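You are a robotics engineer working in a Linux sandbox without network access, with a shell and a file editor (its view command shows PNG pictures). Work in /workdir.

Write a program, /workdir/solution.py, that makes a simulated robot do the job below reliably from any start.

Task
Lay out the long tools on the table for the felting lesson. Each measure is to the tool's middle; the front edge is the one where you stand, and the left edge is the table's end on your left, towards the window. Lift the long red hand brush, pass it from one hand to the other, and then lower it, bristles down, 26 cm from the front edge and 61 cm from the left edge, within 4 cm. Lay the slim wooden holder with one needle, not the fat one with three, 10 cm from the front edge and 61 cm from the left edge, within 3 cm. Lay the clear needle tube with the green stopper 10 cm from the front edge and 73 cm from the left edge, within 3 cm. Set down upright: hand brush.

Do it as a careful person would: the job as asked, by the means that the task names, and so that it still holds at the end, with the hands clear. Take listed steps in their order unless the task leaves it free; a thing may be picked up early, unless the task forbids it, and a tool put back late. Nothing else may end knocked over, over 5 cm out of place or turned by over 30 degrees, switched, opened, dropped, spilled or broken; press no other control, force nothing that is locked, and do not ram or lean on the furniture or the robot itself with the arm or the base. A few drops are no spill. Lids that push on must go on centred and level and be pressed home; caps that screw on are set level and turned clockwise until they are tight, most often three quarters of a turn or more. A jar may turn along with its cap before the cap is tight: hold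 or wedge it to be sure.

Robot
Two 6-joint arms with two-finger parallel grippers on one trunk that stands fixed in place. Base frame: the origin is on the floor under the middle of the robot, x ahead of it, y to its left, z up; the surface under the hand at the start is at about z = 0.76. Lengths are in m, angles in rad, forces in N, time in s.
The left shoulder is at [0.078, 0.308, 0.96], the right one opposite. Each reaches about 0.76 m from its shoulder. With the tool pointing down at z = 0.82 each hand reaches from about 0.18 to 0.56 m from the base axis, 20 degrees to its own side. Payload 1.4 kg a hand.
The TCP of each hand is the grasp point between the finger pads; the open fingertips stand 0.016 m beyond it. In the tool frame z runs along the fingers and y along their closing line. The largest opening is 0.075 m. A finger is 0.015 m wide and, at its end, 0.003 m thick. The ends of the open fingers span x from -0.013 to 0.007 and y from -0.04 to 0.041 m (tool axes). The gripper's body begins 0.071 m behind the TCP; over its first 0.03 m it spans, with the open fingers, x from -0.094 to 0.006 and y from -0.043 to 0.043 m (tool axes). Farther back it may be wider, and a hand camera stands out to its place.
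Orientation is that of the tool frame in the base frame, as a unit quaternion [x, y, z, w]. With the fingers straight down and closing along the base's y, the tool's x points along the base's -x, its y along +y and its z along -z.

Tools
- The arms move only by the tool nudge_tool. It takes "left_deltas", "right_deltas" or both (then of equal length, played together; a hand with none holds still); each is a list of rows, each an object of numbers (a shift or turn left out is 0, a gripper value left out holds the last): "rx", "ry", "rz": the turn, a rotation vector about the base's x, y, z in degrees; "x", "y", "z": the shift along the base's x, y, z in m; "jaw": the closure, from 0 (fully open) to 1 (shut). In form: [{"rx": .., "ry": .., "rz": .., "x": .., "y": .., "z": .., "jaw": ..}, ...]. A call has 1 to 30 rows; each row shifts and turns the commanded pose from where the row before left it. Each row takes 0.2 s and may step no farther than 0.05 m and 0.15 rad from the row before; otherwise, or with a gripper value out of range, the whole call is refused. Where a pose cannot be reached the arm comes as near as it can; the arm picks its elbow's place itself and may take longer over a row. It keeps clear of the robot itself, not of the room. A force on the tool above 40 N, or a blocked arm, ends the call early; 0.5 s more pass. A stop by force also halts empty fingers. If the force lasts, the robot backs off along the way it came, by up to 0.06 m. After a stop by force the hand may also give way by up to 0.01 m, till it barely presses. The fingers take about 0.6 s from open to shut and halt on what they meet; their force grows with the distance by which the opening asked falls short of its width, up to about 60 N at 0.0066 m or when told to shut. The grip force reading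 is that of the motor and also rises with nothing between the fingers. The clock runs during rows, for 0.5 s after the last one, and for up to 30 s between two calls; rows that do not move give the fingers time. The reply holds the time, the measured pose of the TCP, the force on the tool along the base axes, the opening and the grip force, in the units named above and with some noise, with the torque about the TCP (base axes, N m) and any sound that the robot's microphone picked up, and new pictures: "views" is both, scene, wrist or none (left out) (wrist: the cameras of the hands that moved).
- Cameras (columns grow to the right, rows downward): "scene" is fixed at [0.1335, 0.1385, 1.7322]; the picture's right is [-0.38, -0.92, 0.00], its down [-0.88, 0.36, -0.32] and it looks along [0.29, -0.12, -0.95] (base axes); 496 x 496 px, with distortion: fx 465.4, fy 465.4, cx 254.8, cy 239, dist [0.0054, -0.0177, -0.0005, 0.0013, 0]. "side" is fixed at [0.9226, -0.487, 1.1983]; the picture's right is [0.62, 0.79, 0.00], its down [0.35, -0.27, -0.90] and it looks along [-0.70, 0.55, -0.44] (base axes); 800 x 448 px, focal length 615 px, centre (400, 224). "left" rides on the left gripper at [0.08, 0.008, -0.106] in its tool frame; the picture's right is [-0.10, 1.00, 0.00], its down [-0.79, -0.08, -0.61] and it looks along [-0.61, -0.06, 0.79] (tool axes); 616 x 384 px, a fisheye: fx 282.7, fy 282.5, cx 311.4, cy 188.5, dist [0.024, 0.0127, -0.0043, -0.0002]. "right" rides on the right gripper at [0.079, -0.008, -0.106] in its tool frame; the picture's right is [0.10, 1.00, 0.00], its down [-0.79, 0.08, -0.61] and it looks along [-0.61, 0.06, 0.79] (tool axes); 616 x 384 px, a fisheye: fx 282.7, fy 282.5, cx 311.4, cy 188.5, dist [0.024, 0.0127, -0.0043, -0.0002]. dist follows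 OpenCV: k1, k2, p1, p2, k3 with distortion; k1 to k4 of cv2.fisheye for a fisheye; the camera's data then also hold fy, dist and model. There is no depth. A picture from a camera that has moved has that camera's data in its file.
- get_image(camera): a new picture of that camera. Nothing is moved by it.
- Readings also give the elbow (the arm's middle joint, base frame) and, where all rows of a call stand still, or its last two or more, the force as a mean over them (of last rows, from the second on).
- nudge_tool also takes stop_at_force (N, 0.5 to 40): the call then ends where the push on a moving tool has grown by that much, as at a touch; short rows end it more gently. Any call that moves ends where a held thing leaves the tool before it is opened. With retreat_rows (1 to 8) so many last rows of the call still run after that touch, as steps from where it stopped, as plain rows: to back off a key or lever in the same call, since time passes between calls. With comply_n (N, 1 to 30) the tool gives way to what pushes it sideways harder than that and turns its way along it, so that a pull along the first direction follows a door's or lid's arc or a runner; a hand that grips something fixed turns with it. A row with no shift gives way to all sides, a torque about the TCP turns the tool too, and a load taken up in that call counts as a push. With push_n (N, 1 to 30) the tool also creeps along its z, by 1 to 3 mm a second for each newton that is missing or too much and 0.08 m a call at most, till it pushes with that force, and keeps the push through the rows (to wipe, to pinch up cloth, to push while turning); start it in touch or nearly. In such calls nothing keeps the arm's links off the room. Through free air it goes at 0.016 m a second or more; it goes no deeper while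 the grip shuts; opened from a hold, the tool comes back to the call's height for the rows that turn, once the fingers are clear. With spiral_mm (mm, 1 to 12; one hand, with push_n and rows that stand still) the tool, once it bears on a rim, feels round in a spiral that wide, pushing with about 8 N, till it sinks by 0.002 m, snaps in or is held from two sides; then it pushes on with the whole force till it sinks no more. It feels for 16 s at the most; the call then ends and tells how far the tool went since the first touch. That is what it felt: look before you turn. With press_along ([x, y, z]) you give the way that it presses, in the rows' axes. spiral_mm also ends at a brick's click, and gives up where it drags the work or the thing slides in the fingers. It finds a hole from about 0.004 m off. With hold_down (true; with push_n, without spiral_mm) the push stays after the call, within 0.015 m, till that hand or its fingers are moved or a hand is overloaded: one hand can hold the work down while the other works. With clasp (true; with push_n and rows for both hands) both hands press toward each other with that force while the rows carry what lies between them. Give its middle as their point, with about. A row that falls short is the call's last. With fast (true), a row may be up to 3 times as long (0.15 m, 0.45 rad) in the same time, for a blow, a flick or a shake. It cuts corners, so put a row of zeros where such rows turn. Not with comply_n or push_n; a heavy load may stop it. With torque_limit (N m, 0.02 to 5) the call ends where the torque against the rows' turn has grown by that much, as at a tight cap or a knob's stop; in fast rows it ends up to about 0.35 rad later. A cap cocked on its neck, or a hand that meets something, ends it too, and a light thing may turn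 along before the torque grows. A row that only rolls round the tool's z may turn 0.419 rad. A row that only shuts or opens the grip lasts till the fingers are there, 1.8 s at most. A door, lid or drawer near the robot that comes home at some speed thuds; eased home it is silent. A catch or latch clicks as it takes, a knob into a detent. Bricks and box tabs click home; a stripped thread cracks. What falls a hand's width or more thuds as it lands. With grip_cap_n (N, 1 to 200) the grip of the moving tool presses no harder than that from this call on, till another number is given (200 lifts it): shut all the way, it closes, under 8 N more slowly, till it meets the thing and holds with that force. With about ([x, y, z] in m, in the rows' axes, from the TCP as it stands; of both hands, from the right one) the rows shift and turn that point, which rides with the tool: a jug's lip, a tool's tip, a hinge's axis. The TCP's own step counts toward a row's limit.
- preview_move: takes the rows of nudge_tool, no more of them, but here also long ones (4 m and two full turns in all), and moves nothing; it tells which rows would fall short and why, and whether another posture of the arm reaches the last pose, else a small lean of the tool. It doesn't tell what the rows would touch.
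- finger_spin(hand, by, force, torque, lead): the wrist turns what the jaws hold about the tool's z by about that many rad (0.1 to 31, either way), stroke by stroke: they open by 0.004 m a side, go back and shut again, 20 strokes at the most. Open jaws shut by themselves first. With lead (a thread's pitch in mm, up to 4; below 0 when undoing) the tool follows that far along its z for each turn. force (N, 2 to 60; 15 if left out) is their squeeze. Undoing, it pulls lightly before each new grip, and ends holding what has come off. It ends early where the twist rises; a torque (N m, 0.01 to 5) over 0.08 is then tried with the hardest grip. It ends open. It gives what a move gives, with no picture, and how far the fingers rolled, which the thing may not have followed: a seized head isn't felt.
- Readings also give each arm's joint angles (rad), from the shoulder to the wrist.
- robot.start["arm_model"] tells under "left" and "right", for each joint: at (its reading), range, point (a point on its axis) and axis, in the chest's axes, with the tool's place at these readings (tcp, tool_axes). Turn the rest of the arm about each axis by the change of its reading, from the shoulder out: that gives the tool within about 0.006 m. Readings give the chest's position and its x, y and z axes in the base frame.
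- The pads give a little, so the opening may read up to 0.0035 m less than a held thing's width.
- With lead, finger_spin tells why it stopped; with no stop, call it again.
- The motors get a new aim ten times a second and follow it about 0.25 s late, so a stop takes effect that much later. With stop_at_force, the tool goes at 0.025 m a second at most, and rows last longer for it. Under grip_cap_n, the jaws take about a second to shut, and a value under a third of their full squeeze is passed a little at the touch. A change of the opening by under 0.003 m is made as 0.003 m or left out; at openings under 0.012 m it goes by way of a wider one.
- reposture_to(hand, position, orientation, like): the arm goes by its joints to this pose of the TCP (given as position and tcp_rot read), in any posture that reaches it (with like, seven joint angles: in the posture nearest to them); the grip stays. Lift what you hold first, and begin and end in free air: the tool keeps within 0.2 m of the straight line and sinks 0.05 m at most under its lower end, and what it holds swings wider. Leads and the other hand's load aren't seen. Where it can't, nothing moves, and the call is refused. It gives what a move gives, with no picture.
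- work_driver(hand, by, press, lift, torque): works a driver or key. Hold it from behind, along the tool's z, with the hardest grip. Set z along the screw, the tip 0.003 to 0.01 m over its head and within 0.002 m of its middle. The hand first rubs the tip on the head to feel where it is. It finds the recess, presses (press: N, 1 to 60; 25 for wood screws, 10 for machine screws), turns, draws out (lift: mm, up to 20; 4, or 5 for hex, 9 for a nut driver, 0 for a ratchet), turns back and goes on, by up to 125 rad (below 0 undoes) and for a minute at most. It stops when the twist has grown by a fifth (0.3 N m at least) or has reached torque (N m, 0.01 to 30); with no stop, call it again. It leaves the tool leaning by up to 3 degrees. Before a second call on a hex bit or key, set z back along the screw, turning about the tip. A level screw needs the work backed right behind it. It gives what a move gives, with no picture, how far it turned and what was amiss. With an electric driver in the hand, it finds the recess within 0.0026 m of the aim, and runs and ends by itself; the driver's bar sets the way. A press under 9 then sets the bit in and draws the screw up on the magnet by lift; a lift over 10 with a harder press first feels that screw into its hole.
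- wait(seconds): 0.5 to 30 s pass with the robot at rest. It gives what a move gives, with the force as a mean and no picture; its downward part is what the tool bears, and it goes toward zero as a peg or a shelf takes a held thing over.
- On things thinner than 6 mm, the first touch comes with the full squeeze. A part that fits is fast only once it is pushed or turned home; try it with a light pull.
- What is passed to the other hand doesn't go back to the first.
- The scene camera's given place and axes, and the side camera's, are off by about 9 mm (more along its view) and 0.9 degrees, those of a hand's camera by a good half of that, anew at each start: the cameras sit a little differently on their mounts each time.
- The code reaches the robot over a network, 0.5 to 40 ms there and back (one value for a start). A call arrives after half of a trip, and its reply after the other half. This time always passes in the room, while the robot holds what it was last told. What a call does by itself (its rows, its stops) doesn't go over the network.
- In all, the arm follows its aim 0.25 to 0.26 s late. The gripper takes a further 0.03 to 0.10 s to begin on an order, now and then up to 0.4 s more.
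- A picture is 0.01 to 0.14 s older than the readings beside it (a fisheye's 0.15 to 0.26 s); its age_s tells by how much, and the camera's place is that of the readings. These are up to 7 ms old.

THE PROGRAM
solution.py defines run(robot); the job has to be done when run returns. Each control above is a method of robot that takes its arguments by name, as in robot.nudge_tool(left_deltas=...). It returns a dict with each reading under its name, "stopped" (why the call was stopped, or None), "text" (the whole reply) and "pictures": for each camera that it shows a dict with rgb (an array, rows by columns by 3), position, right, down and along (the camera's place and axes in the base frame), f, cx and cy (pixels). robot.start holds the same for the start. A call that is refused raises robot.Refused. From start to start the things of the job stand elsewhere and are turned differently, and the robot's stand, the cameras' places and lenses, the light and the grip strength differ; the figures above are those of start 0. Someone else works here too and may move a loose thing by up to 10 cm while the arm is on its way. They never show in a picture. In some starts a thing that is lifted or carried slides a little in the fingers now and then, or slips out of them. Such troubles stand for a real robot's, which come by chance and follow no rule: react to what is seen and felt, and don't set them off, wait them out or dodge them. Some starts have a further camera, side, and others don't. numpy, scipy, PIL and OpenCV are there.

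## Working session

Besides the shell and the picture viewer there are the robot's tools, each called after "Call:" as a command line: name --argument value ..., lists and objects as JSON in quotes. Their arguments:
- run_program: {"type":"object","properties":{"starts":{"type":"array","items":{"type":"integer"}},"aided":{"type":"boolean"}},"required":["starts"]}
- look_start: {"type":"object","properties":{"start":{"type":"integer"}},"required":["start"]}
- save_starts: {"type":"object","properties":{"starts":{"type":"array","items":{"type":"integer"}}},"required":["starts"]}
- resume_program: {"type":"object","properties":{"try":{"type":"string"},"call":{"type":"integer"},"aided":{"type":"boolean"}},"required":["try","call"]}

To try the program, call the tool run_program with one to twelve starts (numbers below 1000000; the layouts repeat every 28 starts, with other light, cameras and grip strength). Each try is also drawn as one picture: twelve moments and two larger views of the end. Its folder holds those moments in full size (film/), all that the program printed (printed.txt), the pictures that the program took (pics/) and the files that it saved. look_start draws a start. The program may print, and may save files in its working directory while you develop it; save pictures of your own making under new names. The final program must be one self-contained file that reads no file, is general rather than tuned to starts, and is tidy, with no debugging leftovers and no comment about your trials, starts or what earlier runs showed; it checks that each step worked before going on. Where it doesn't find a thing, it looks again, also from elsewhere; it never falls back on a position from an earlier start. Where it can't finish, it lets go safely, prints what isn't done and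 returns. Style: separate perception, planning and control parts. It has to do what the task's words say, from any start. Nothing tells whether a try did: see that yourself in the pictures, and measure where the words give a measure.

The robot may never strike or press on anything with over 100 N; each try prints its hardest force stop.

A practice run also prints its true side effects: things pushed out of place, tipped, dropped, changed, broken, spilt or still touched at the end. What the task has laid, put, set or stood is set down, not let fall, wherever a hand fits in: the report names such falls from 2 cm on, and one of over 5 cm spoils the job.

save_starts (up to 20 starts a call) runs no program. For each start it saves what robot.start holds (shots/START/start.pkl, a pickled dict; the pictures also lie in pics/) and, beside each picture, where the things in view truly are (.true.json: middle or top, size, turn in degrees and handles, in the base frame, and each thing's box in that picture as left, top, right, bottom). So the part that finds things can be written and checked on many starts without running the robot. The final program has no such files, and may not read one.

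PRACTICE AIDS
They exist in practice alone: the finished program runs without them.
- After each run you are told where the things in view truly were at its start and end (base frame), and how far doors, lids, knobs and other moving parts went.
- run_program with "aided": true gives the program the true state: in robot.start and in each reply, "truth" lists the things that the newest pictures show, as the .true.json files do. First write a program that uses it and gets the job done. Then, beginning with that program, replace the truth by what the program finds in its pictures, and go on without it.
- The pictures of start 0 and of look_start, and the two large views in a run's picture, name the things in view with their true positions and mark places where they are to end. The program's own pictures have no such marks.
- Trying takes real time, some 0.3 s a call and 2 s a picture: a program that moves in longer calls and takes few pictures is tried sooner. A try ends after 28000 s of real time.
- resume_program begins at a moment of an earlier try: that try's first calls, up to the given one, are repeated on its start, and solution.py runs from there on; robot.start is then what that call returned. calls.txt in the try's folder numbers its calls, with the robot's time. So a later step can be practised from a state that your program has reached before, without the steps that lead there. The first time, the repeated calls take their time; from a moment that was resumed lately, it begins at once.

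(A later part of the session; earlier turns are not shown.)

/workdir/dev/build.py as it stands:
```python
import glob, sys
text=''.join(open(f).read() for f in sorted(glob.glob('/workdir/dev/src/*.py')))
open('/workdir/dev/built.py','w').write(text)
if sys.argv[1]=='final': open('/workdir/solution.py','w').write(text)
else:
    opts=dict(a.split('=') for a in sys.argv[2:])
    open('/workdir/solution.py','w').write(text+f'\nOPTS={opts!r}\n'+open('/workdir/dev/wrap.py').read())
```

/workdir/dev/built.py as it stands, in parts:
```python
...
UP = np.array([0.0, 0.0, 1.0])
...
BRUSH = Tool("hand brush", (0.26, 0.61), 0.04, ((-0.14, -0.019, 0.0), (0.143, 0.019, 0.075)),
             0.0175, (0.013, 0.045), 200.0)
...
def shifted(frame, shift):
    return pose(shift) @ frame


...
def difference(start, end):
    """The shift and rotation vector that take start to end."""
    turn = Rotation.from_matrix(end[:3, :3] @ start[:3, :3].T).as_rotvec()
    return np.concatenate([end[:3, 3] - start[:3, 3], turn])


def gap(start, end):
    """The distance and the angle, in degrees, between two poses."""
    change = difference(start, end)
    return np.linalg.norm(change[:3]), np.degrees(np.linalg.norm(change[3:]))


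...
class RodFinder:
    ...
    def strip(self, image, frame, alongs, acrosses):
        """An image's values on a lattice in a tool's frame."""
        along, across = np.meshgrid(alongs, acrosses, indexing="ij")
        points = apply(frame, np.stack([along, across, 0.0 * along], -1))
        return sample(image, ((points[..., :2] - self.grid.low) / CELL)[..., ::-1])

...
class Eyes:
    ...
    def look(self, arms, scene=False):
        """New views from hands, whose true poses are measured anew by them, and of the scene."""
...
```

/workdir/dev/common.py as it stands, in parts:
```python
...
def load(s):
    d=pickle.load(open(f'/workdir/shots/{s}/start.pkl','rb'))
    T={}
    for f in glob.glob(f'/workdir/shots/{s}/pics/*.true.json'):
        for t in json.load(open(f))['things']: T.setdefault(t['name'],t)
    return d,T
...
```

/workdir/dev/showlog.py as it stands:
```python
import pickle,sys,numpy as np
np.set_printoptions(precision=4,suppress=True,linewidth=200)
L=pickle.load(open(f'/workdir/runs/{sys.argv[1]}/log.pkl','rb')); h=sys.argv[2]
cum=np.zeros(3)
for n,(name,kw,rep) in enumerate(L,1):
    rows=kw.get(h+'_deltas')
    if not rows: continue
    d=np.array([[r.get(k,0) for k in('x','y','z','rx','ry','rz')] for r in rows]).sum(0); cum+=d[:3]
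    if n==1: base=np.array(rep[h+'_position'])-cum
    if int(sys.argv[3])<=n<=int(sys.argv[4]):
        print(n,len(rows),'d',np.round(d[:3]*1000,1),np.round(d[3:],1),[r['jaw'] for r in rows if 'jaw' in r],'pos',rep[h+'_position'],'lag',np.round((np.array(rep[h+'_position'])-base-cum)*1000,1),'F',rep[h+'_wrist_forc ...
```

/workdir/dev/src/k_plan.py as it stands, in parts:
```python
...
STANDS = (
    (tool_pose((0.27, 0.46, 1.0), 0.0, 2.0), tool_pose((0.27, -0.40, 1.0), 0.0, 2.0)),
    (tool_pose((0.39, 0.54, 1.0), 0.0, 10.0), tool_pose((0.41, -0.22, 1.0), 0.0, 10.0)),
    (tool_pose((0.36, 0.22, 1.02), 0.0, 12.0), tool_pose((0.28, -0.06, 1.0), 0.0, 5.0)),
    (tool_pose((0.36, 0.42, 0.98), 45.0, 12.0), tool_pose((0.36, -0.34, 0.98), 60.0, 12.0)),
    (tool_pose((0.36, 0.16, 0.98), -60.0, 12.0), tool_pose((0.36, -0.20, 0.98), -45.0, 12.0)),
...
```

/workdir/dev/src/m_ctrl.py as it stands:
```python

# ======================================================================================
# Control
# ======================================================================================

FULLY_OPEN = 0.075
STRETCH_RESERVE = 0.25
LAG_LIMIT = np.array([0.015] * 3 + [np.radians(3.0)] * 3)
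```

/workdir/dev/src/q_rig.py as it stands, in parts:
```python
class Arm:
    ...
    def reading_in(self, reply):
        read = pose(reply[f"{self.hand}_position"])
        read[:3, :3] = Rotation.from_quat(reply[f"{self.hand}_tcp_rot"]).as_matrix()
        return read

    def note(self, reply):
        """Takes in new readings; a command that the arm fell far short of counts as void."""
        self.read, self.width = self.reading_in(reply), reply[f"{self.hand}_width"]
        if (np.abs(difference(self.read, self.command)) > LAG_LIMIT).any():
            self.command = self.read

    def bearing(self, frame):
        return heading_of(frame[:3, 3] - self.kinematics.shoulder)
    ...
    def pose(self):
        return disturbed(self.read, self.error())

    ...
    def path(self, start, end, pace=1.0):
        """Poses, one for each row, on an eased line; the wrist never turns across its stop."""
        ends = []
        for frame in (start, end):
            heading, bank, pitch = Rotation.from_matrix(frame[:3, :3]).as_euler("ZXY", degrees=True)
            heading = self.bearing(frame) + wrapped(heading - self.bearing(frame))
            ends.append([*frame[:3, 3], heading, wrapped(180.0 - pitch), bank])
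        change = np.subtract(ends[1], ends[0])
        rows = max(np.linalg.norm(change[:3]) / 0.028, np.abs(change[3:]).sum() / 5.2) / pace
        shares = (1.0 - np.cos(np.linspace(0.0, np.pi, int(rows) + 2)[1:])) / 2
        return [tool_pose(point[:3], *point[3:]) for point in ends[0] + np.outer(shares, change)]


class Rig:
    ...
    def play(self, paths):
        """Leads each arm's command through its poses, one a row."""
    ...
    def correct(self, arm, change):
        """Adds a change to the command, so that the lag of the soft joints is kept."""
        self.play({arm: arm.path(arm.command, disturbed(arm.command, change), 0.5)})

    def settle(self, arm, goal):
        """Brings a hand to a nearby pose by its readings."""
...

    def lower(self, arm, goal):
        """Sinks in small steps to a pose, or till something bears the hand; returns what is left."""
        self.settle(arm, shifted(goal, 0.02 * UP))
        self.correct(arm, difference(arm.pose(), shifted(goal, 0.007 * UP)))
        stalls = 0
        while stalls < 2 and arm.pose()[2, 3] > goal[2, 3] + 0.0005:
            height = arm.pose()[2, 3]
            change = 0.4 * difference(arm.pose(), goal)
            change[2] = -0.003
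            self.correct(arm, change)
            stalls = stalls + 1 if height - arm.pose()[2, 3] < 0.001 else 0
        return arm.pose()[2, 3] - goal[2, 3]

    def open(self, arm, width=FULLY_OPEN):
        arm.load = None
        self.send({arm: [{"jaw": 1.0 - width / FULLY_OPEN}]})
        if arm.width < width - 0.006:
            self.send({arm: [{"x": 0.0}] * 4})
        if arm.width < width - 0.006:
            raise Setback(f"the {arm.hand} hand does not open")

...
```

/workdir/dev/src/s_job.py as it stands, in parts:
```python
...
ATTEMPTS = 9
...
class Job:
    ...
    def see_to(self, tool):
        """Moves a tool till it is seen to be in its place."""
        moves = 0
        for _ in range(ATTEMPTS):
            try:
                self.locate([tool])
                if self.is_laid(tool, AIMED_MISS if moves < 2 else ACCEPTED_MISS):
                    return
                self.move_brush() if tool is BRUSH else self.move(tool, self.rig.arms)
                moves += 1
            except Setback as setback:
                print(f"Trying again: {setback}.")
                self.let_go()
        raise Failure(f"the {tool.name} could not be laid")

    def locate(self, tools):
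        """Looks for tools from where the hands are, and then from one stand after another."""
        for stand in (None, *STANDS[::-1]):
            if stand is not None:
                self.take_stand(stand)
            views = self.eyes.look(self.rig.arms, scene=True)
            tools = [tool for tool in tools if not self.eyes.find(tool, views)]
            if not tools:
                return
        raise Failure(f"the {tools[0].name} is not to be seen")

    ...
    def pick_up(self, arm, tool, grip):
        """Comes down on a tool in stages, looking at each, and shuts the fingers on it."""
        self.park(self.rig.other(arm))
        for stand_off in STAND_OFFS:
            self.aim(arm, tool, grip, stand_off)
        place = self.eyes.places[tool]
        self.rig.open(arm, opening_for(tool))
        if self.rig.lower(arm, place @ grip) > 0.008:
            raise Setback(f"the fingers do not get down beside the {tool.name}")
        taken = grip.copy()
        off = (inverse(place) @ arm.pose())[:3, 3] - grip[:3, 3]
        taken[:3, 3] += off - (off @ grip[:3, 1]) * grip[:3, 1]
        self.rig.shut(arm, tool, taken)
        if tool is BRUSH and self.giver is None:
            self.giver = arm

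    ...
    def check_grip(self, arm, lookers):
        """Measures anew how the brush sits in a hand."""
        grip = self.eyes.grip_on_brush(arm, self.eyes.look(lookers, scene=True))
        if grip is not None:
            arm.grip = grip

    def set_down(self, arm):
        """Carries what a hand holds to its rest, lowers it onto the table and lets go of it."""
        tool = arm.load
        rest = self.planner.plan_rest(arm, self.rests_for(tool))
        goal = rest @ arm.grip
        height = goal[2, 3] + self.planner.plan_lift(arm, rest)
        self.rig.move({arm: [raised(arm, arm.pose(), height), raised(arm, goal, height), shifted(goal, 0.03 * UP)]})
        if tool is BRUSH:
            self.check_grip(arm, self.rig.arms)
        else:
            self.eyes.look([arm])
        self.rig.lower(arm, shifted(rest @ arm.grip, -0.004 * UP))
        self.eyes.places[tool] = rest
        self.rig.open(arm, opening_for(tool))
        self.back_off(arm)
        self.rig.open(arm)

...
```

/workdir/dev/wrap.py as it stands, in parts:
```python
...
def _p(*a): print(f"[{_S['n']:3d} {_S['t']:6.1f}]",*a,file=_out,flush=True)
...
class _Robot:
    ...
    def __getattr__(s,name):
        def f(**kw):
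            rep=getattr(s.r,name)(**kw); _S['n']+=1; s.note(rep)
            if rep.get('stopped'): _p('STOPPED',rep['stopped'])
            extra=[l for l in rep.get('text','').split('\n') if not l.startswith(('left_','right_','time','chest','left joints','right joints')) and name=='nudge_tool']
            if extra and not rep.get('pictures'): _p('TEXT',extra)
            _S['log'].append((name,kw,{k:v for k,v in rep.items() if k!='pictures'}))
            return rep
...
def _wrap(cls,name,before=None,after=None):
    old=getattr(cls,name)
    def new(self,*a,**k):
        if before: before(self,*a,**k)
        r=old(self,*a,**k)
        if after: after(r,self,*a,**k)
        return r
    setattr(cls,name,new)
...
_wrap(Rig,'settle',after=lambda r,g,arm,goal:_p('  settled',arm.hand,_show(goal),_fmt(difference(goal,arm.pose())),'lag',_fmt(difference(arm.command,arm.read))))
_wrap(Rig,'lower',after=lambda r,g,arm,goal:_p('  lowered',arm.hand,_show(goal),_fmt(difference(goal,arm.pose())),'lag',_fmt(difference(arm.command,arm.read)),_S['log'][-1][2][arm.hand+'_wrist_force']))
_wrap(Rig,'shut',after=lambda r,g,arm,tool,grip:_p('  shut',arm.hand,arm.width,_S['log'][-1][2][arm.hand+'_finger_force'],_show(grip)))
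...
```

```bash
cd /workdir/dev && python - <<'EOF'
p='/workdir/dev/src/q_rig.py'; s=open(p).read()
s=s.replace('''        """Takes in new readings; a command that the arm fell far short of counts as void."""
        self.read, self.width = self.reading_in(reply), reply[f"{self.hand}_width"]
        if (np.abs(difference(self.read, self.command)) > LAG_LIMIT).any():
            self.command = self.read
''','''        """Takes in new readings; a command that the arm fell far short of counts as void."""
        self.read, self.width = self.reading_in(reply), reply[f"{self.hand}_width"]
        distance, angle = gap(self.read, self.command)
        if distance > 0.04 or angle > 9.0:
            self.command = self.read
''')
s=s.replace("np.linspace(0.0, np.pi, int(rows) + 2)[1:]","np.linspace(0.0, np.pi, int(rows + np.sqrt(rows)) + 2)[1:]")
a=s.index('    def lower('); b=s.index('    def open(')
s=s[:a]+'''    def lower(self, arm, goal, patience):
        """Sinks to a pose, or till so many steps meet resistance; returns the height that is left."""
        self.settle(arm, shifted(goal, 0.02 * UP))
        self.correct(arm, difference(arm.pose(), shifted(goal, 0.007 * UP)))
        pressed, stalls = 0.0, 0
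        while stalls < patience and (height := arm.pose()[2, 3] - goal[2, 3]) > 0.0007:
            change = 0.4 * difference(arm.pose(), goal)
            change[2] = -np.clip(height, 0.002, 0.003)
            self.correct(arm, change)
            stalled = height - (arm.pose()[2, 3] - goal[2, 3]) < 0.0007
            pressed, stalls = (pressed - change[2], stalls + 1) if stalled else (0.0, 0)
        if pressed:
            self.play({arm: [shifted(arm.command, pressed * UP)]})
        return arm.pose()[2, 3] - goal[2, 3]

'''+s[b:]
open(p,'w').write(s)
p='/workdir/dev/src/m_ctrl.py'; s=open(p).read()
s=s.replace("LAG_LIMIT = np.array([0.015] * 3 + [np.radians(3.0)] * 3)\n","")
open(p,'w').write(s)
p='/workdir/dev/src/s_job.py'; s=open(p).read()
s=s.replace('''        for _ in range(ATTEMPTS):
            try:
                self.locate([tool])
''','''        for attempt in range(ATTEMPTS):
            try:
                if attempt > 0:
                    self.locate([tool])
''')
s=s.replace("(None, *STANDS[::-1])","(None, *STANDS)")
s=s.replace("self.rig.lower(arm, place @ grip) >","self.rig.lower(arm, place @ grip, patience=2) >")
s=s.replace('''shifted(goal, 0.03 * UP)]})
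        if tool is BRUSH:
            self.check_grip(arm, self.rig.arms)
        else:
            self.eyes.look([arm])
        self.rig.lower(arm, shifted(rest @ arm.grip, -0.004 * UP))
''','''shifted(goal, 0.04 * UP)]})
        if tool is BRUSH:
            self.check_grip(arm, self.rig.arms)
            self.rig.lower(arm, shifted(rest @ arm.grip, -0.003 * UP), patience=2)
        else:
            self.eyes.look([arm])
            self.rig.lower(arm, shifted(goal, 0.0015 * UP), patience=1)
''')
open(p,'w').write(s)
p='/workdir/dev/wrap.py'; s=open(p).read()
s=s.replace("_wrap(Rig,'lower',after=lambda r,g,arm,goal:","_wrap(Rig,'lower',after=lambda r,g,arm,goal,**k:")
s=s.replace("if extra and not rep.get('pictures'): _p('TEXT',extra)","extra=[l for l in extra if not rep.get('pictures') or 'heard' in l]\n            if extra: _p('TEXT',extra)")
open(p,'w').write(s)
EOF
python -V; python build.py dev
cat > brief.py <<'EOF'
import sys,glob,re,os
for d in sorted(glob.glob(f'/workdir/runs/{sys.argv[1]}*')):
    print('==',os.path.basename(d),open(d+'/printed.txt').read().strip().split('\n')[-1])
    for l in open(d+'/dev.txt'):
        if re.search(r'RAISE|STOPPED|TEXT|UNREG|NONE|corner error|SHORT|Trace|Error|FAULT'+('|'+sys.argv[2] if len(sys.argv)>2 else ''),l): print('  ',l.rstrip()[:230])
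EOF
```

```text
Python 3.13.15
```

Call:
run_program --starts '[2,3,15,17]' --aided true

```text
start 2: the program ran to its end; ended at 109 s after 55 calls; force stops 3, the hardest at 40 N; side effects: brush is still touched; picture: runs/007_start2/film.png
truly, at the start (base frame, m): hand brush middle [0.566, 0.06, 0.799], turned 176.0 degrees; craft table top [0.83, -0.1, 0.76], turned -90.0 degrees; slim wooden needle holder middle [0.43, -0.21, 0.766], turned 0.0 degrees; spare needle tube middle [0.526, -0.201, 0.769], turned -90.0 degrees; needle peg middle [0.429, -0.254, 0.766], turned 0.0 degrees; needle tube stopper middle [0.48, -0.201, 0.769], turned -90.0 degrees; spare felting needle middle [0.528, -0.199, 0.764], turned -90.0 degrees
truly, at the end (base frame, m): hand brush middle [0.584, 0.074, 0.893], turned -79.0 degrees; craft table top [0.83, -0.1, 0.76], turned -90.0 degrees; slim wooden needle holder middle [0.43, -0.21, 0.766], turned 0.0 degrees; spare needle tube middle [0.526, -0.201, 0.769], turned -90.0 degrees; clear needle guard middle [0.718, -0.045, 0.786], slid to -0.0 (shut 0.0, open 0.022); guard lock collar middle [0.726, -0.055, 0.786], turned to -0.0 degrees (shut 0.0, open 60.0); yellow wool tuft middle [0.721, 0.33, 0.769]; seven-needle felting punch middle [0.744, -0.081, 0.786], turned 36.0 degrees; tool drawer middle [0.549, 0.32, 0.664], slid to 0.0 (shut 0.0, open 0.3); needle peg middle [0.429, -0.254, 0.766], turned 0.0 degrees; lilac wool tuft middle [0.667, 0.4, 0.771]; square shade card middle [0.824, -0.038, 0.772], its own corners [[0.761, -0.036, 0.772], [0.826, -0.1, 0.772], [0.886, -0.04, 0.772], [0.821, 0.024, 0.772]], 100% lying open; felting pad middle [0.783, -0.084, 0.766]; brown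 wool tuft middle [0.791, 0.367, 0.771]; spare felting needle middle [0.528, -0.199, 0.764], turned -90.0 degrees; needle tube stopper middle [0.48, -0.201, 0.769], turned -90.0 degrees
truly, parts that move: kitchen scale tare button slides from 0 (shut) to 2 (open) mm: -0 at the start, -0 to -0 on the way, -0 at the end; clear needle guard slides from 0 (shut) to 22 (open) mm: -0 at the start, -0 to -0 on the way, -0 at the end; guard lock collar turns from 0 (shut) to 60 (open) degrees: -0 at the start, -0 to -0 on the way, -0 at the end; tool drawer slides from 0 (shut) to 300 (open) mm: 0 at the start, 0 to 0 on the way, 0 at the end
  ~~~~~~~~~~~^^^^^^
  File "solution.py", line 1496, in new
    r=old(self,*a,**k)
  File "solution.py", line 1320, in see_to
    self.let_go()
    ~~~~~~~~~~~^^
  File "solution.py", line 1496, in new
    r=old(self,*a,**k)
  File "solution.py", line 1444, in let_go
    self.set_down(arm)
    ~~~~~~~~~~~~~^^^^^
  File "solution.py", line 1496, in new
    r=old(self,*a,**k)
  File "solution.py", line 1416, in set_down
    self.rig.move({arm: [raised(arm, arm.pose(), height), raised(arm, goal, height), shifted(goal, 0.04 * UP)]})
    ~~~~~~~~~~~~~^^^^^^^^^^^^^^^^^^^^^^^^^^^^^^^^^^^^^^^^^^^^^^^^^^^^^^^^^^^^^^^^^^^^^^^^^^^^^^^^^^^^^^^^^^^^^^^
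  File "solution.py", line 1496, in new
    r=old(self,*a,**k)
  File "solution.py", line 1203, in move
    self.play(paths)
    ~~~~~~~~~^^^^^^^
  File "solution.py", line 1194, in play
    self.send(rows)
    ~~~~~~~~~^^^^^^
  File "solution.py", line 1181, in send
    raise Setback(f"a move was stopped: {reply['stopped']}")
<run_path>.Setback: a move was stopped: stopped in row 10 (left hand): the force on the tool passed its limit at 40 N (the readings are from after the stop); the commanded pose is now the measured one

During handling of the above exception, another exception occurred:

Traceback (most recent call last):
  File "solution.py", line 1532, in run
    try: _run(_Robot(robot))
         ~~~~^^^^^^^^^^^^^^^
  File "solution.py", line 1458, in run
    job.let_go()
    ~~~~~~~~~~^^
  File "solution.py", line 1496, in new
    r=old(self,*a,**k)
  File "solution.py", line 1444, in let_go
    self.set_down(arm)
    ~~~~~~~~~~~~~^^^^^
  File "solution.py", line 1496, in new
    r=old(self,*a,**k)
  File "solution.py", line 1416, in set_down
    self.rig.move({arm: [raised(arm, arm.pose(), height), raised(arm, goal, height), shifted(goal, 0.04 * UP)]})
    ~~~~~~~~~~~~~^^^^^^^^^^^^^^^^^^^^^^^^^^^^^^^^^^^^^^^^^^^^^^^^^^^^^^^^^^^^^^^^^^^^^^^^^^^^^^^^^^^^^^^^^^^^^^^
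  File "solution.py", line 1496, in new
    r=old(self,*a,**k)
  File "solution.py", line 1203, in move
    self.play(paths)
    ~~~~~~~~~^^^^^^^
  File "solution.py", line 1194, in play
    self.send(rows)
    ~~~~~~~~~^^^^^^
  File "solution.py", line 1181, in send
    raise Setback(f"a move was stopped: {reply['stopped']}")
<run_path>.Setback: a move was stopped: stopped in row 11 (left hand): the force on the tool passed its limit at 40 N (the readings are from after the stop); the commanded pose is now the measured one

calls 55 sim 108.8 real 193

start 3: the program ran to its end; ended at 193 s after 110 calls; force stops 0; side effects: none; picture: runs/007_start3/film.png
truly, at the start (base frame, m): hand brush middle [0.372, 0.111, 0.799], turned 69.0 degrees; craft table top [0.73, -0.05, 0.76], turned -90.0 degrees; slim wooden needle holder middle [0.33, -0.16, 0.766], turned 0.0 degrees; spare needle tube middle [0.426, -0.151, 0.769], turned -90.0 degrees; needle tube stopper middle [0.38, -0.151, 0.769], turned -90.0 degrees; needle peg middle [0.329, -0.204, 0.766], turned 0.0 degrees; short felting needle middle [0.33, -0.225, 0.766], turned 0.0 degrees; spare felting needle middle [0.428, -0.149, 0.764], turned -90.0 degrees; spare felting needle middle [0.428, -0.151, 0.765], turned -89.0 degrees; punch cap middle [0.589, -0.177, 0.775], turned -85.0 degrees; wooden holder handle middle [0.613, -0.149, 0.773], turned -90.0 degrees; clear needle guard middle [0.618, 0.005, 0.786], slid to -0.0 (shut 0.0, open 0.022); guard lock collar middle [0.626, -0.005, 0.786], turned to -0.0 degrees (shut 0.0, open 60.0); wooden three-needle holder middle [0.645, -0.149, 0.773], turned -90.0 degrees; seven-needle felting punch middle [0.644, -0.031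, 0.786], turned 36.0 degrees; white foam block middle [0.627, -0.303, 0.77]
truly, at the end (base frame, m): hand brush middle [0.502, 0.101, 0.799], turned 90.0 degrees; craft table top [0.73, -0.05, 0.76], turned -90.0 degrees; slim wooden needle holder middle [0.333, 0.1, 0.766], turned 91.0 degrees; spare needle tube middle [0.346, -0.02, 0.769], turned -90.0 degrees; kitchen scale tare button middle [0.564, 0.535, 0.779], slid to -0.0 (shut 0.0, open 0.002); lilac wool tuft middle [0.567, 0.45, 0.771]; yellow wool tuft middle [0.621, 0.38, 0.769]; white foam block middle [0.627, -0.303, 0.77]; needle tube stopper middle [0.3, -0.02, 0.769], turned -90.0 degrees; punch cap middle [0.589, -0.177, 0.775], turned -85.0 degrees; needle peg middle [0.376, 0.1, 0.766], turned 91.0 degrees; spare felting needle middle [0.348, -0.021, 0.765], turned -90.0 degrees; short felting needle middle [0.398, 0.102, 0.766], turned 91.0 degrees; spare felting needle middle [0.348, -0.019, 0.764], turned -91.0 degrees
truly, parts that move: clear needle guard slides from 0 (shut) to 22 (open) mm: -0 at the start, -0 to -0 on the way, -0 at the end; guard lock collar turns from 0 (shut) to 60 (open) degrees: -0 at the start, -0 to -0 on the way, -0 at the end; kitchen scale tare button slides from 0 (shut) to 2 (open) mm: -0 at the start, -0 to -0 on the way, -0 at the end; tool drawer slides from 0 (shut) to 300 (open) mm: 0 at the start, 0 to 0 on the way, 0 at the end
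Done: all three tools were seen in their places.
calls 110 sim 191.8 real 313

start 15: the program ran to its end; ended at 369 s after 253 calls; force stops 0; side effects: brush tipped; brush is still touched; picture: runs/007_start15/film.png
truly, at the start (base frame, m): hand brush middle [0.313, 0.306, 0.799], turned -125.0 degrees; craft table top [0.73, -0.1, 0.76], turned -90.0 degrees; slim wooden needle holder middle [0.33, -0.21, 0.766], turned 0.0 degrees; spare needle tube middle [0.426, -0.201, 0.769], turned -90.0 degrees; needle tube stopper middle [0.38, -0.201, 0.769], turned -90.0 degrees; needle peg middle [0.329, -0.254, 0.766], turned 0.0 degrees; spare felting needle middle [0.428, -0.199, 0.764], turned -90.0 degrees; spare felting needle middle [0.428, -0.201, 0.765], turned -89.0 degrees; punch cap middle [0.589, -0.227, 0.775], turned -85.0 degrees; wooden holder handle middle [0.613, -0.199, 0.773], turned -90.0 degrees; clear needle guard middle [0.618, -0.045, 0.786], slid to -0.0 (shut 0.0, open 0.022); guard lock collar middle [0.626, -0.055, 0.786], turned to -0.0 degrees (shut 0.0, open 60.0); seven-needle felting punch middle [0.644, -0.081, 0.786], turned 36.0 degrees; wooden three-needle holder middle [0.645, -0.199, 0.773], turned -90.0 degrees; yellow wool tuft middle [0.621, 0.33, 0.769]; lilac wool tuft middle [0.567, 0.4, 0.771]
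truly, at the end (base frame, m): hand brush middle [0.42, 0.113, 0.905], turned 82.0 degrees; craft table top [0.73, -0.1, 0.76], turned -90.0 degrees; slim wooden needle holder middle [0.33, -0.21, 0.766], turned 0.0 degrees; spare needle tube middle [0.426, -0.201, 0.769], turned -90.0 degrees; clear needle guard middle [0.618, -0.045, 0.786], slid to -0.0 (shut 0.0, open 0.022); guard lock collar middle [0.626, -0.055, 0.786], turned to -0.0 degrees (shut 0.0, open 60.0); needle tube stopper middle [0.38, -0.201, 0.769], turned -90.0 degrees; spare felting needle middle [0.428, -0.199, 0.764], turned -90.0 degrees; spare felting needle middle [0.428, -0.201, 0.765], turned -89.0 degrees; seven-needle felting punch middle [0.644, -0.081, 0.786], turned 36.0 degrees; needle peg middle [0.329, -0.254, 0.766], turned 0.0 degrees; felting pad middle [0.683, -0.084, 0.766]; wooden holder handle middle [0.613, -0.199, 0.773], turned -90.0 degrees; kitchen scale tare button middle [0.564, 0.485, 0.779], slid to -0.0 (shut 0.0, open 0.002); punch cap middle [0.589, -0.227, 0.775], turned -85.0 degrees; square shade card middle [0.724, -0.038, 0.772], its own corners [[0.661, -0.036, 0.772], [0.726, -0.1, 0.772], [0.786, -0.04, 0.772], [0.721, 0.024, 0.772]], 100% lying open
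truly, parts that move: clear needle guard slides from 0 (shut) to 22 (open) mm: -0 at the start, -0 to -0 on the way, -0 at the end; guard lock collar turns from 0 (shut) to 60 (open) degrees: -0 at the start, -0 to -0 on the way, -0 at the end; kitchen scale tare button slides from 0 (shut) to 2 (open) mm: -0 at the start, -0 to -0 on the way, -0 at the end; tool drawer slides from 0 (shut) to 300 (open) mm: 0 at the start, 0 to 0 on the way, 0 at the end
f,*a,**k)
  File "solution.py", line 1416, in set_down
    self.rig.move({arm: [raised(arm, arm.pose(), height), raised(arm, goal, height), shifted(goal, 0.04 * UP)]})
    ~~~~~~~~~~~~~^^^^^^^^^^^^^^^^^^^^^^^^^^^^^^^^^^^^^^^^^^^^^^^^^^^^^^^^^^^^^^^^^^^^^^^^^^^^^^^^^^^^^^^^^^^^^^^
  File "solution.py", line 1496, in new
    r=old(self,*a,**k)
  File "solution.py", line 1203, in move
    self.play(paths)
    ~~~~~~~~~^^^^^^^
  File "solution.py", line 1194, in play
    self.send(rows)
    ~~~~~~~~~^^^^^^
  File "solution.py", line 1172, in send
    reply = self.robot.nudge_tool(**{f"{arm.hand}_deltas": rows[arm] for arm in rows}, **options)
  File "solution.py", line 1480, in f
    rep=getattr(s.r,name)(**kw); _S['n']+=1; s.note(rep)
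           ~~~~~~~~~~~~^^
Refused: row 1 steps farther than a row can; nothing moved

During handling of the above exception, another exception occurred:

Traceback (most recent call last):
  File "solution.py", line 1532, in run
    try: _run(_Robot(robot))
         ~~~~^^^^^^^^^^^^^^^
  File "solution.py", line 1458, in run
    job.let_go()
    ~~~~~~~~~~^^
  File "solution.py", line 1496, in new
    r=old(self,*a,**k)
  File "solution.py", line 1444, in let_go
    self.set_down(arm)
    ~~~~~~~~~~~~~^^^^^
  File "solution.py", line 1496, in new
    r=old(self,*a,**k)
  File "solution.py", line 1416, in set_down
    self.rig.move({arm: [raised(arm, arm.pose(), height), raised(arm, goal, height), shifted(goal, 0.04 * UP)]})
    ~~~~~~~~~~~~~^^^^^^^^^^^^^^^^^^^^^^^^^^^^^^^^^^^^^^^^^^^^^^^^^^^^^^^^^^^^^^^^^^^^^^^^^^^^^^^^^^^^^^^^^^^^^^^
  File "solution.py", line 1496, in new
    r=old(self,*a,**k)
  File "solution.py", line 1203, in move
    self.play(paths)
    ~~~~~~~~~^^^^^^^
  File "solution.py", line 1194, in play
    self.send(rows)
    ~~~~~~~~~^^^^^^
  File "solution.py", line 1172, in send
    reply = self.robot.nudge_tool(**{f"{arm.hand}_deltas": rows[arm] for arm in rows}, **options)
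  File "solution.py", line 1480, in f
    rep=getattr(s.r,name)(**kw); _S['n']+=1; s.note(rep)
Refused: row 1 steps farther than a row can; nothing moved

calls 251 sim 369.0 real 655

start 17: the program ran to its end; ended at 265 s after 161 calls; force stops 0; side effects: none; picture: runs/007_start17/film.png
truly, at the start (base frame, m): hand brush middle [0.535, 0.203, 0.799], turned -100.0 degrees; craft table top [0.78, -0.15, 0.76], turned -90.0 degrees; slim wooden needle holder middle [0.38, -0.26, 0.766], turned 0.0 degrees; spare needle tube middle [0.476, -0.251, 0.769], turned -90.0 degrees; needle peg middle [0.379, -0.304, 0.766], turned 0.0 degrees; needle tube stopper middle [0.43, -0.251, 0.769], turned -90.0 degrees; spare felting needle middle [0.478, -0.249, 0.764], turned -90.0 degrees; kitchen scale tare button middle [0.614, 0.435, 0.779], slid to -0.0 (shut 0.0, open 0.002); lilac wool tuft middle [0.617, 0.35, 0.771]; kitchen scale middle [0.7, 0.49, 0.769], turned -90.0 degrees; punch cap middle [0.639, -0.277, 0.775], turned -85.0 degrees; yellow wool tuft middle [0.671, 0.28, 0.769]; wooden holder handle middle [0.663, -0.249, 0.773], turned -90.0 degrees
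truly, at the end (base frame, m): hand brush middle [0.552, -0.005, 0.799], turned 90.0 degrees; craft table top [0.78, -0.15, 0.76], turned -90.0 degrees; slim wooden needle holder middle [0.379, -0.005, 0.766], turned 90.0 degrees; spare needle tube middle [0.396, -0.126, 0.769], turned -90.0 degrees; needle tube stopper middle [0.349, -0.126, 0.769], turned -90.0 degrees; spare felting needle middle [0.397, -0.123, 0.765], turned -89.0 degrees; kitchen scale tare button middle [0.614, 0.435, 0.779], slid to -0.0 (shut 0.0, open 0.002); lilac wool tuft middle [0.617, 0.35, 0.771]; notions drawer middle [0.499, -0.57, 0.664], slid to 0.0 (shut 0.0, open 0.3)
truly, parts that move: kitchen scale tare button slides from 0 (shut) to 2 (open) mm: -0 at the start, -0 to -0 on the way, -0 at the end; notions drawer slides from 0 (shut) to 300 (open) mm: 0 at the start, 0 to 0 on the way, 0 at the end; clear needle guard slides from 0 (shut) to 22 (open) mm: -0 at the start, -0 to -0 on the way, -0 at the end; guard lock collar turns from 0 (shut) to 60 (open) degrees: -0 at the start, -0 to -0 on the way, -0 at the end; tool drawer slides from 0 (shut) to 300 (open) mm: 0 at the start, 0 to 0 on the way, 0 at the end
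Stopping: the slim needle holder is out of reach. Not done: slim needle holder.
calls 161 sim 264.6 real 448
```

```bash
cd /workdir/dev && sed -n '/HAND_OVER/,/Traceback/p' ../runs/007_start2/dev.txt | cut -c1-220 | head -50; python showlog.py 007_start2 left 36 55
```

```text
[ 29   55.1] HAND_OVER 
[ 31   64.4]   moved right [ 0.479 -0.075  0.908] h90 l29 b0 8mm 2.0deg w0.0358 
[ 32   70.6]   moved left [0.478 0.099 0.991] h-90 l31 b-1 5mm 0.6deg w0.0749 
[ 34   71.5]   look left [0.48  0.104 0.99 ] h-90 l31 b-1 err [ 1.5  6.2 -5.4] [1.9 2.4 0.2] (np.int64(147), 151) 
[ 34   71.5]   look right [ 0.476 -0.081  0.904] h89 l27 b1 err [-2.9  3.1  1.6] [ 2.  -0.9 -1.4] (np.int64(129), 129) 
[ 34   71.5]   expected [ 0.476 -0.008  0.853] y-90.7 p-2.2 r-1.3 grip [ 0.075 -0.     0.048] h180 l29 b0
[ 34   71.5]   grip NONE  TRUE(34) [ 0.475 -0.009  0.892] y-91.0 t3 z[0.848, 0.936]
[ 35   74.2]   moved left [0.479 0.073 0.953] h-91 l31 b-1 5mm 0.8deg w0.0749 
[ 37   75.1]   look left [0.48  0.075 0.958] h-91 l31 b-0 err [ 2.   7.  -5.4] [2.1 2.3 0.2] (np.int64(146), 153) 
[ 37   75.1]   look right [ 0.476 -0.081  0.904] h89 l27 b1 err [-2.9  3.   1.5] [ 2.  -0.9 -1.4] (np.int64(128), 128) 
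[ 37   75.1]   expected [ 0.476 -0.008  0.852] y-90.7 p-2.2 r-1.3 grip [ 0.075 -0.     0.048] h180 l29 b0
[ 37   75.1]   measured [ 0.474 -0.01   0.852] y-90.4 p-2.5 r-1.8 grip [0.073 0.    0.049] h180 l29 b-1 mid [ 0.476 -0.008  0.891]  TRUE(37) [ 0.475 -0.009  0.892] y-91.0 t3 z[0.848, 0.936]
[ 38   78.4]   settled left [0.477 0.048 0.913] h-90 l32 b-2 [0.1 0.7 0.6] [ 0.2  0.2 -0. ] lag [0.8 1.5 5.9] [ 0.2 -0.5  0.1]
[ 39   80.0]   shut left 0.0218 56.3 [-0.055  0.     0.064] h-0 l29 b0
[ 41   82.8]   moved right [ 0.469 -0.125  0.983] h90 l28 b1 9mm 1.1deg w0.0746 
[ 43   83.8]   look left [0.477 0.051 0.909] h-90 l30 b-2 err [ 2.3  7.8 -5.4] [2.3 2.2 0.2] (np.int64(158), 162) 
[ 43   83.8]   look right [ 0.468 -0.123  0.975] h89 l27 b2 err [-2.6  3.5  1.3] [ 2.  -1.1 -1.5] (np.int64(147), 149) 
[ 43   83.8]   expected [ 0.475 -0.005  0.847] y-90.2 p-1.4 r-1.7 grip [-0.055  0.     0.064] h-0 l29 b0
[ 43   83.8]   measured [ 0.475 -0.     0.849] y-90.3 p1.2 r-1.9 grip [-0.053  0.     0.059] h0 l32 b0 mid [ 0.476 -0.001  0.888]  TRUE(43) [ 0.475 -0.007  0.889] y-90.0 t2 z[0.847, 0.931]
[ 44   91.5]   moved right [ 0.27 -0.4   1.  ] h-0 l2 b0 2mm 0.5deg w0.0746 
[ 44   91.5] SET_DOWN left
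[ 45   95.3]   moved left [0.59  0.102 0.859] h-80 l32 b0 12mm 2.5deg w0.0218 
[ 47   96.3]   look left [0.578 0.104 0.849] h-80 l29 b-1 err [-4.7  4.7 -7. ] [ 1.9  2.7 -0.1] (np.int64(138), 142) 
[ 47   96.3]   look right [ 0.273 -0.401  0.997] h0 l3 b0 err [ 2.7  1.8 -2.3] [ 0.7 -3.4 -1.6] (np.int64(125), 127) 
[ 47   96.3]   expected [0.585 0.055 0.787] y-80.1 p2.4 r-1.2 grip [-0.053  0.     0.059] h0 l32 b0
[ 47   96.3]   measured [0.586 0.05  0.788] y-80.0 p0.7 r-0.4 grip [-0.056  0.     0.06 ] h0 l30 b-1 mid [0.587 0.05  0.827]  TRUE(47) [0.587 0.047 0.827] y-80.0 t1 z[0.788, 0.866]
[ 51  101.7] STOPPED stopped in row 2 (left hand): the force on the tool passed its limit at 40 N (the readings are from after the stop); the commanded pose is now the measured one
[ 51  101.7] TEXT ['stops so far: 1, the hardest at 40 N', 'stopped in row 2 (left hand): the force on the tool passed its limit at 40 N (the readings are from after the stop); the commanded pose is now the measured one'
[ 51  101.7] RAISE Setback a move was stopped: stopped in row 2 (left hand): the force on the tool passed its limit at 40 N (the readings are from after the stop); the commanded pose is now the measured one
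[ 51  101.7] LET_GO
[ 52  102.7] TEXT ['stops so far: 1, the hardest at 40 N']
[ 52  102.7] SET_DOWN left
[ 53  105.1] STOPPED stopped in row 10 (left hand): the force on the tool passed its limit at 40 N (the readings are from after the stop); the commanded pose is now the measured one
[ 53  105.1] TEXT ['stops so far: 2, the hardest at 40 N', 'stopped in row 10 (left hand): the force on the tool passed its limit at 40 N (the readings are from after the stop); the commanded pose is now the measured one
[ 53  105.1] RAISE Setback a move was stopped: stopped in row 10 (left hand): the force on the tool passed its limit at 40 N (the readings are from after the stop); the commanded pose is now the measured one
[ 53  105.1] LET_GO
[ 54  105.8] TEXT ['stops so far: 2, the hardest at 40 N']
[ 54  105.8] SET_DOWN left
[ 55  108.8] STOPPED stopped in row 11 (left hand): the force on the tool passed its limit at 40 N (the readings are from after the stop); the commanded pose is now the measured one
[ 55  108.8] TEXT ['stops so far: 3, the hardest at 40 N', 'stopped in row 11 (left hand): the force on the tool passed its limit at 40 N (the readings are from after the stop); the commanded pose is now the measured one
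[ 55  108.8] RAISE Setback a move was stopped: stopped in row 11 (left hand): the force on the tool passed its limit at 40 N (the readings are from after the stop); the commanded pose is now the measured one
[ 55  108.8] Traceback (most recent call last):
36 2 d [0. 0. 0.] [0. 0. 0.] [] pos [0.4782, 0.0677, 0.9636] lag [3.5 2.2 6.4] F [0.4, 1.0, 1.4] w 0.0749 0.0 75.1 [] 
38 6 d [ -3.4 -27.  -45.1] [-0.5  1.3  0.1] [] pos [0.4745, 0.0416, 0.9191] lag [3.2 3.  7.1] F [-1.3, 1.3, 1.5] w 0.0749 0.1 78.4 [] 
39 3 d [0. 0. 0.] [0. 0. 0.] [1.0] pos [0.4745, 0.0413, 0.9165] lag [3.2 2.7 4.5] F [2.1, -0.5, 2.1] w 0.0218 56.3 80.0 [] 
42 2 d [0. 0. 0.] [0. 0. 0.] [] pos [0.4749, 0.0436, 0.9148] lag [3.6 5.  2.8] F [0.1, 0.4, -0.6] w 0.0218 57.3 83.8 [] 
45 16 d [115.4  54.3 -48.3] [ 0.1 -2.8 11. ] [] pos [0.5824, 0.0997, 0.856] lag [-4.3  6.8 -7.7] F [6.1, -1.1, -0.4] w 0.0218 57.2 95.3 [] 
46 2 d [0. 0. 0.] [0. 0. 0.] [] pos [0.5823, 0.0997, 0.8558] lag [-4.4  6.8 -7.9] F [1.8, -0.6, 0.1] w 0.0218 57.1 96.3 [] 
48 3 d [ 11.5   1.1 -11.6] [-0.6 -0.5  0.3] [] pos [0.5952, 0.0988, 0.8472] lag [-3.   4.8 -4.9] F [-14.2, 2.4, -0.1] w 0.0218 57.4 99.1 [] 
49 1 d [-1.3  2.1 -3. ] [-0.1  0.9 -0. ] [] pos [0.5922, 0.1039, 0.8404] lag [-4.7  7.8 -8.7] F [-11.1, 2.7, -0.5] w 0.0218 57.2 99.8 [] 
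50 2 d [ 1.7 -3.   3.8] [-0.4 -0.7 -0.4] [] pos [0.5914, 0.1019, 0.8376] lag [ -7.2   8.8 -15.3] F [-12.4, 4.1, 0.2] w 0.0218 56.7 100.8 [] 
51 2 d [ 2.5 -1.   6.6] [-0.3 -1.   0.1] [] pos [0.5807, 0.1048, 0.8237] lag [-20.3  12.7 -35.8] F [13.1, -2.2, 1.6] w 0.0218 57.0 101.7 [] stopped in row 2 (left hand): the force on the tool passed its limit at 40 N (the readings are from after the stop); the commanded pose is now the measured one
53 17 d [13.2 -3.9 43.5] [-0.5 -4.1  0.1] [] pos [0.5769, 0.1159, 0.8848] lag [-37.3  27.7 -18.3] F [-7.4, 1.5, -0.6] w 0.0218 56.5 105.1 [] stopped in row 10 (left hand): the force on the tool passed its limit at 40 N (the readings are from after the stop); the commanded pose is now the measured one
55 15 d [0. 0. 0.] [-0.  0.  0.] [] pos [0.5789, 0.1238, 0.9225] lag [-35.3  35.6  19.4] F [1.0, 0.2, -3.7] w 0.0218 57.4 108.8 [] stopped in row 11 (left hand): the force on the tool passed its limit at 40 N (the readings are from after the stop); the commanded pose is now the measured one
```

View /workdir/runs/007_start2/film.png

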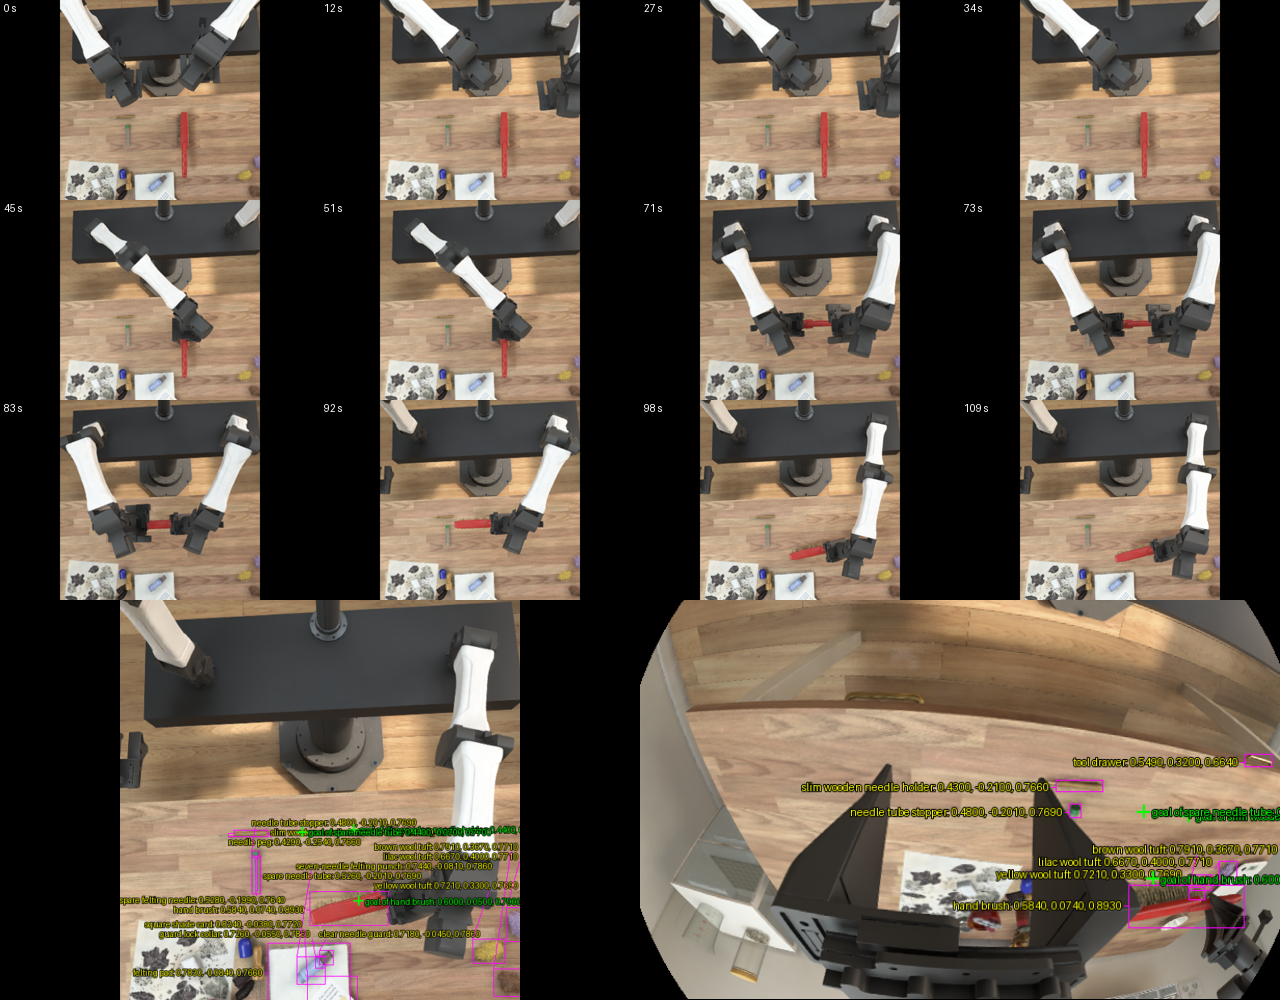

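```bash
cd /workdir/dev && python - <<'EOF'
import pickle,glob,numpy as np
L=pickle.load(open('/workdir/runs/007_start2/log.pkl','rb'))
for n,(name,kw,rep) in enumerate(L,1):
    if n>=44 and 'left_joint angles' in rep: print(n,rep['left_joint angles'],rep['left_wrist_force'])
R=[]
for f in glob.glob('/workdir/runs/00[67]*/log.pkl'):
    for name,kw,rep in pickle.load(open(f,'rb')):
        for h in('left','right'):
            if h+'_deltas' in kw: R.append((rep[h+'_joint angles'][3],np.linalg.norm(rep[h+'_wrist_force'])))
R=np.array(R)
for a in np.arange(0,2.2,0.15):
    m=(R[:,0]>=a)&(R[:,0]<a+.15)
    if m.any(): print(round(a,2),m.sum(),np.round(np.median(R[m,1]),1),np.round(R[m,1].max(),1))
EOF
python brief.py 007_start15 'PICK_UP|HAND_OVER|SET_DOWN|measured|shut' | head -70
```

```text
44 [0.457, 0.707, 0.0, 1.169, 1.009, 1.065, -1.054] [0.6, 0.8, 0.0]
45 [0.29, 1.138, 0.0, 0.592, 1.124, 1.096, -1.038] [6.1, -1.1, -0.4]
46 [0.29, 1.138, 0.0, 0.592, 1.124, 1.096, -1.038] [1.8, -0.6, 0.1]
48 [0.284, 1.211, 0.0, 0.485, 1.133, 1.094, -1.04] [-14.2, 2.4, -0.1]
49 [0.276, 1.225, 0.0, 0.48, 1.15, 1.089, -1.04] [-11.1, 2.7, -0.5]
50 [0.279, 1.251, 0.0, 0.438, 1.175, 1.086, -1.045] [-12.4, 4.1, 0.2]
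51 [0.278, 1.251, 0.0, 0.489, 1.176, 1.075, -1.045] [13.1, -2.2, 1.6]
52 [0.276, 1.253, 0.0, 0.476, 1.185, 1.079, -1.045] [-10.2, 1.6, 0.0]
53 [0.272, 1.155, 0.0, 0.428, 1.3, 1.119, -1.049] [-7.4, 1.5, -0.6]
54 [0.272, 1.152, 0.0, 0.421, 1.312, 1.119, -1.049] [1.4, -1.2, -0.1]
55 [0.269, 1.082, 0.0, 0.428, 1.321, 1.155, -1.056] [1.0, 0.2, -3.7]
0.15 1 2.0 2.0
0.3 4 9.2 13.1
0.45 22 9.3 14.8
0.6 42 6.8 14.6
0.75 28 8.0 15.0
0.9 128 5.0 13.7
1.05 117 3.8 12.8
1.2 30 4.2 10.3
1.35 41 3.7 6.5
1.5 127 2.9 10.0
1.65 91 2.9 6.1
1.8 23 3.1 5.8
1.95 57 2.4 6.6
2.1 11 2.3 7.0
== 007_start15 calls 251 sim 369.0 real 655
   [  7   12.8]   corner error [ 3.8 -3.4  0. ] [ 0.   0.  -0.5]
   [  9   26.3] PICK_UP left hand brush
   [ 21   50.2]   shut left 0.0357 49.9 [0.075 0.    0.053] h-180 l22 b0
   [ 21   50.2] HAND_OVER
   [ 26   69.5]   measured [0.417 0.104 0.853] y90.6 p-0.7 r0.7 grip [ 0.074 -0.001  0.053] h180 l21 b-0 mid [0.417 0.104 0.892]  TRUE(26) [0.416 0.102 0.893] y91.0 t2 z[0.849, 0.936]
   [ 29   73.0]   measured [0.417 0.104 0.853] y90.6 p-0.7 r0.3 grip [ 0.074 -0.001  0.053] h180 l21 b-1 mid [0.417 0.103 0.892]  TRUE(29) [0.417 0.102 0.893] y91.0 t2 z[0.849, 0.936]
   [ 34   80.0]   shut right 0.0218 49.9 [-0.055  0.     0.064] h-0 l22 b0
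   [ 38   84.6]   measured [0.416 0.103 0.85 ] y90.2 p0.6 r0.2 grip [-0.059 -0.001  0.063] h0 l22 b0 mid [0.416 0.103 0.889]  TRUE(38) [0.415 0.102 0.889] y91.0 t1 z[0.849, 0.929]
   [ 39   92.2] SET_DOWN right
   [ 40   95.8]   moved right [ 0.499 -0.014  0.863] h90 l22 b0 21mm 4.0deg w0.0217 SHORT
   [ 42   96.7]   measured [0.484 0.037 0.779] y89.7 p2.9 r4.2 grip [-0.059 -0.001  0.064] h0 l22 b-2 mid [0.487 0.039 0.818]  TRUE(42) [0.488 0.037 0.818] y90.0 t3 z[0.772, 0.863]
   [ 54  109.0] PICK_UP right hand brush
   [ 71  133.0]   shut right 0.0216 50.3 [-0.056 -0.007  0.062] h0 l15 b89
   [ 71  133.0] SET_DOWN right
   [ 72  137.8]   moved right [0.399 0.079 0.825] h90 l15 b-1 14mm 3.0deg w0.0216 SHORT
   [ 74  138.7]   measured [0.453 0.131 0.798] y93.1 p2.3 r-88.0 grip [-0.059 -0.011  0.061] h-59 l-45 b86 mid [0.414 0.129 0.799]  TRUE(74) [0.413 0.126 0.799] y94.0 t90 z[0.781, 0.817]
   [ 94  156.8] PICK_UP right hand brush
   [109  177.1]   shut right 0.0217 50.0 [-0.056 -0.003  0.062] h-0 l15 b90
   [109  177.1] SET_DOWN right
   [112  181.8]   measured [0.45  0.134 0.807] y93.0 p2.2 r-89.6 grip [-0.057 -0.003  0.06 ] h-84 l-69 b86 mid [0.411 0.132 0.807]  TRUE(112) [0.41  0.129 0.808] y94.0 t90 z[0.789, 0.827]
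   [128  196.6] PICK_UP right hand brush
   [143  215.1] RAISE Setback the fingers do not get down beside the hand brush
   [149  225.3] PICK_UP right hand brush
   [163  248.2]   shut right 0.0218 50.0 [-0.056 -0.005  0.062] h-0 l15 b89
   [163  248.2] SET_DOWN right
   [166  252.8]   measured [0.449 0.134 0.814] y93.7 p2.7 r-90.4 grip [-0.057 -0.006  0.061] h-90 l-75 b86 mid [0.41  0.131 0.813]  TRUE(166) [0.41  0.128 0.815] y95.0 t91 z[0.795, 0.834]
   [185  270.0] PICK_UP right hand brush
   [197  287.6]   shut right 0.0217 50.0 [-0.057 -0.004  0.062] h-0 l15 b90
   [197  287.6] SET_DOWN right
   [198  291.4]   moved right [0.399 0.078 0.822] h90 l15 b-0 15mm 3.0deg w0.0217 SHORT
   [200  292.3]   measured [0.447 0.132 0.8  ] y94.0 p2.2 r-88.7 grip [-0.056 -0.006  0.06 ] h-85 l-71 b86 mid [0.408 0.129 0.801]  TRUE(200) [0.408 0.126 0.801] y95.0 t90 z[0.783, 0.82]
   [213  305.9] PICK_UP right hand brush
   [229  325.3] RAISE Setback the fingers do not get down beside the hand brush
   [235  335.9] PICK_UP right hand brush
   [248  358.4]   shut right 0.0216 50.0 [-0.055 -0.005  0.065] h-0 l0 b63
   [248  358.4] SET_DOWN right
   [250  365.7] SET_DOWN right
   [251  369.0] TEXT ['right hand out of reach, approached as far as the arm can: row 13 (row 13: joint 4 at its end (1 is at the shoulder); short by 0.003 m and 0.035 rad)']
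   [251  369.0] Traceback (most recent call last):
   Traceback (most recent call last):
```

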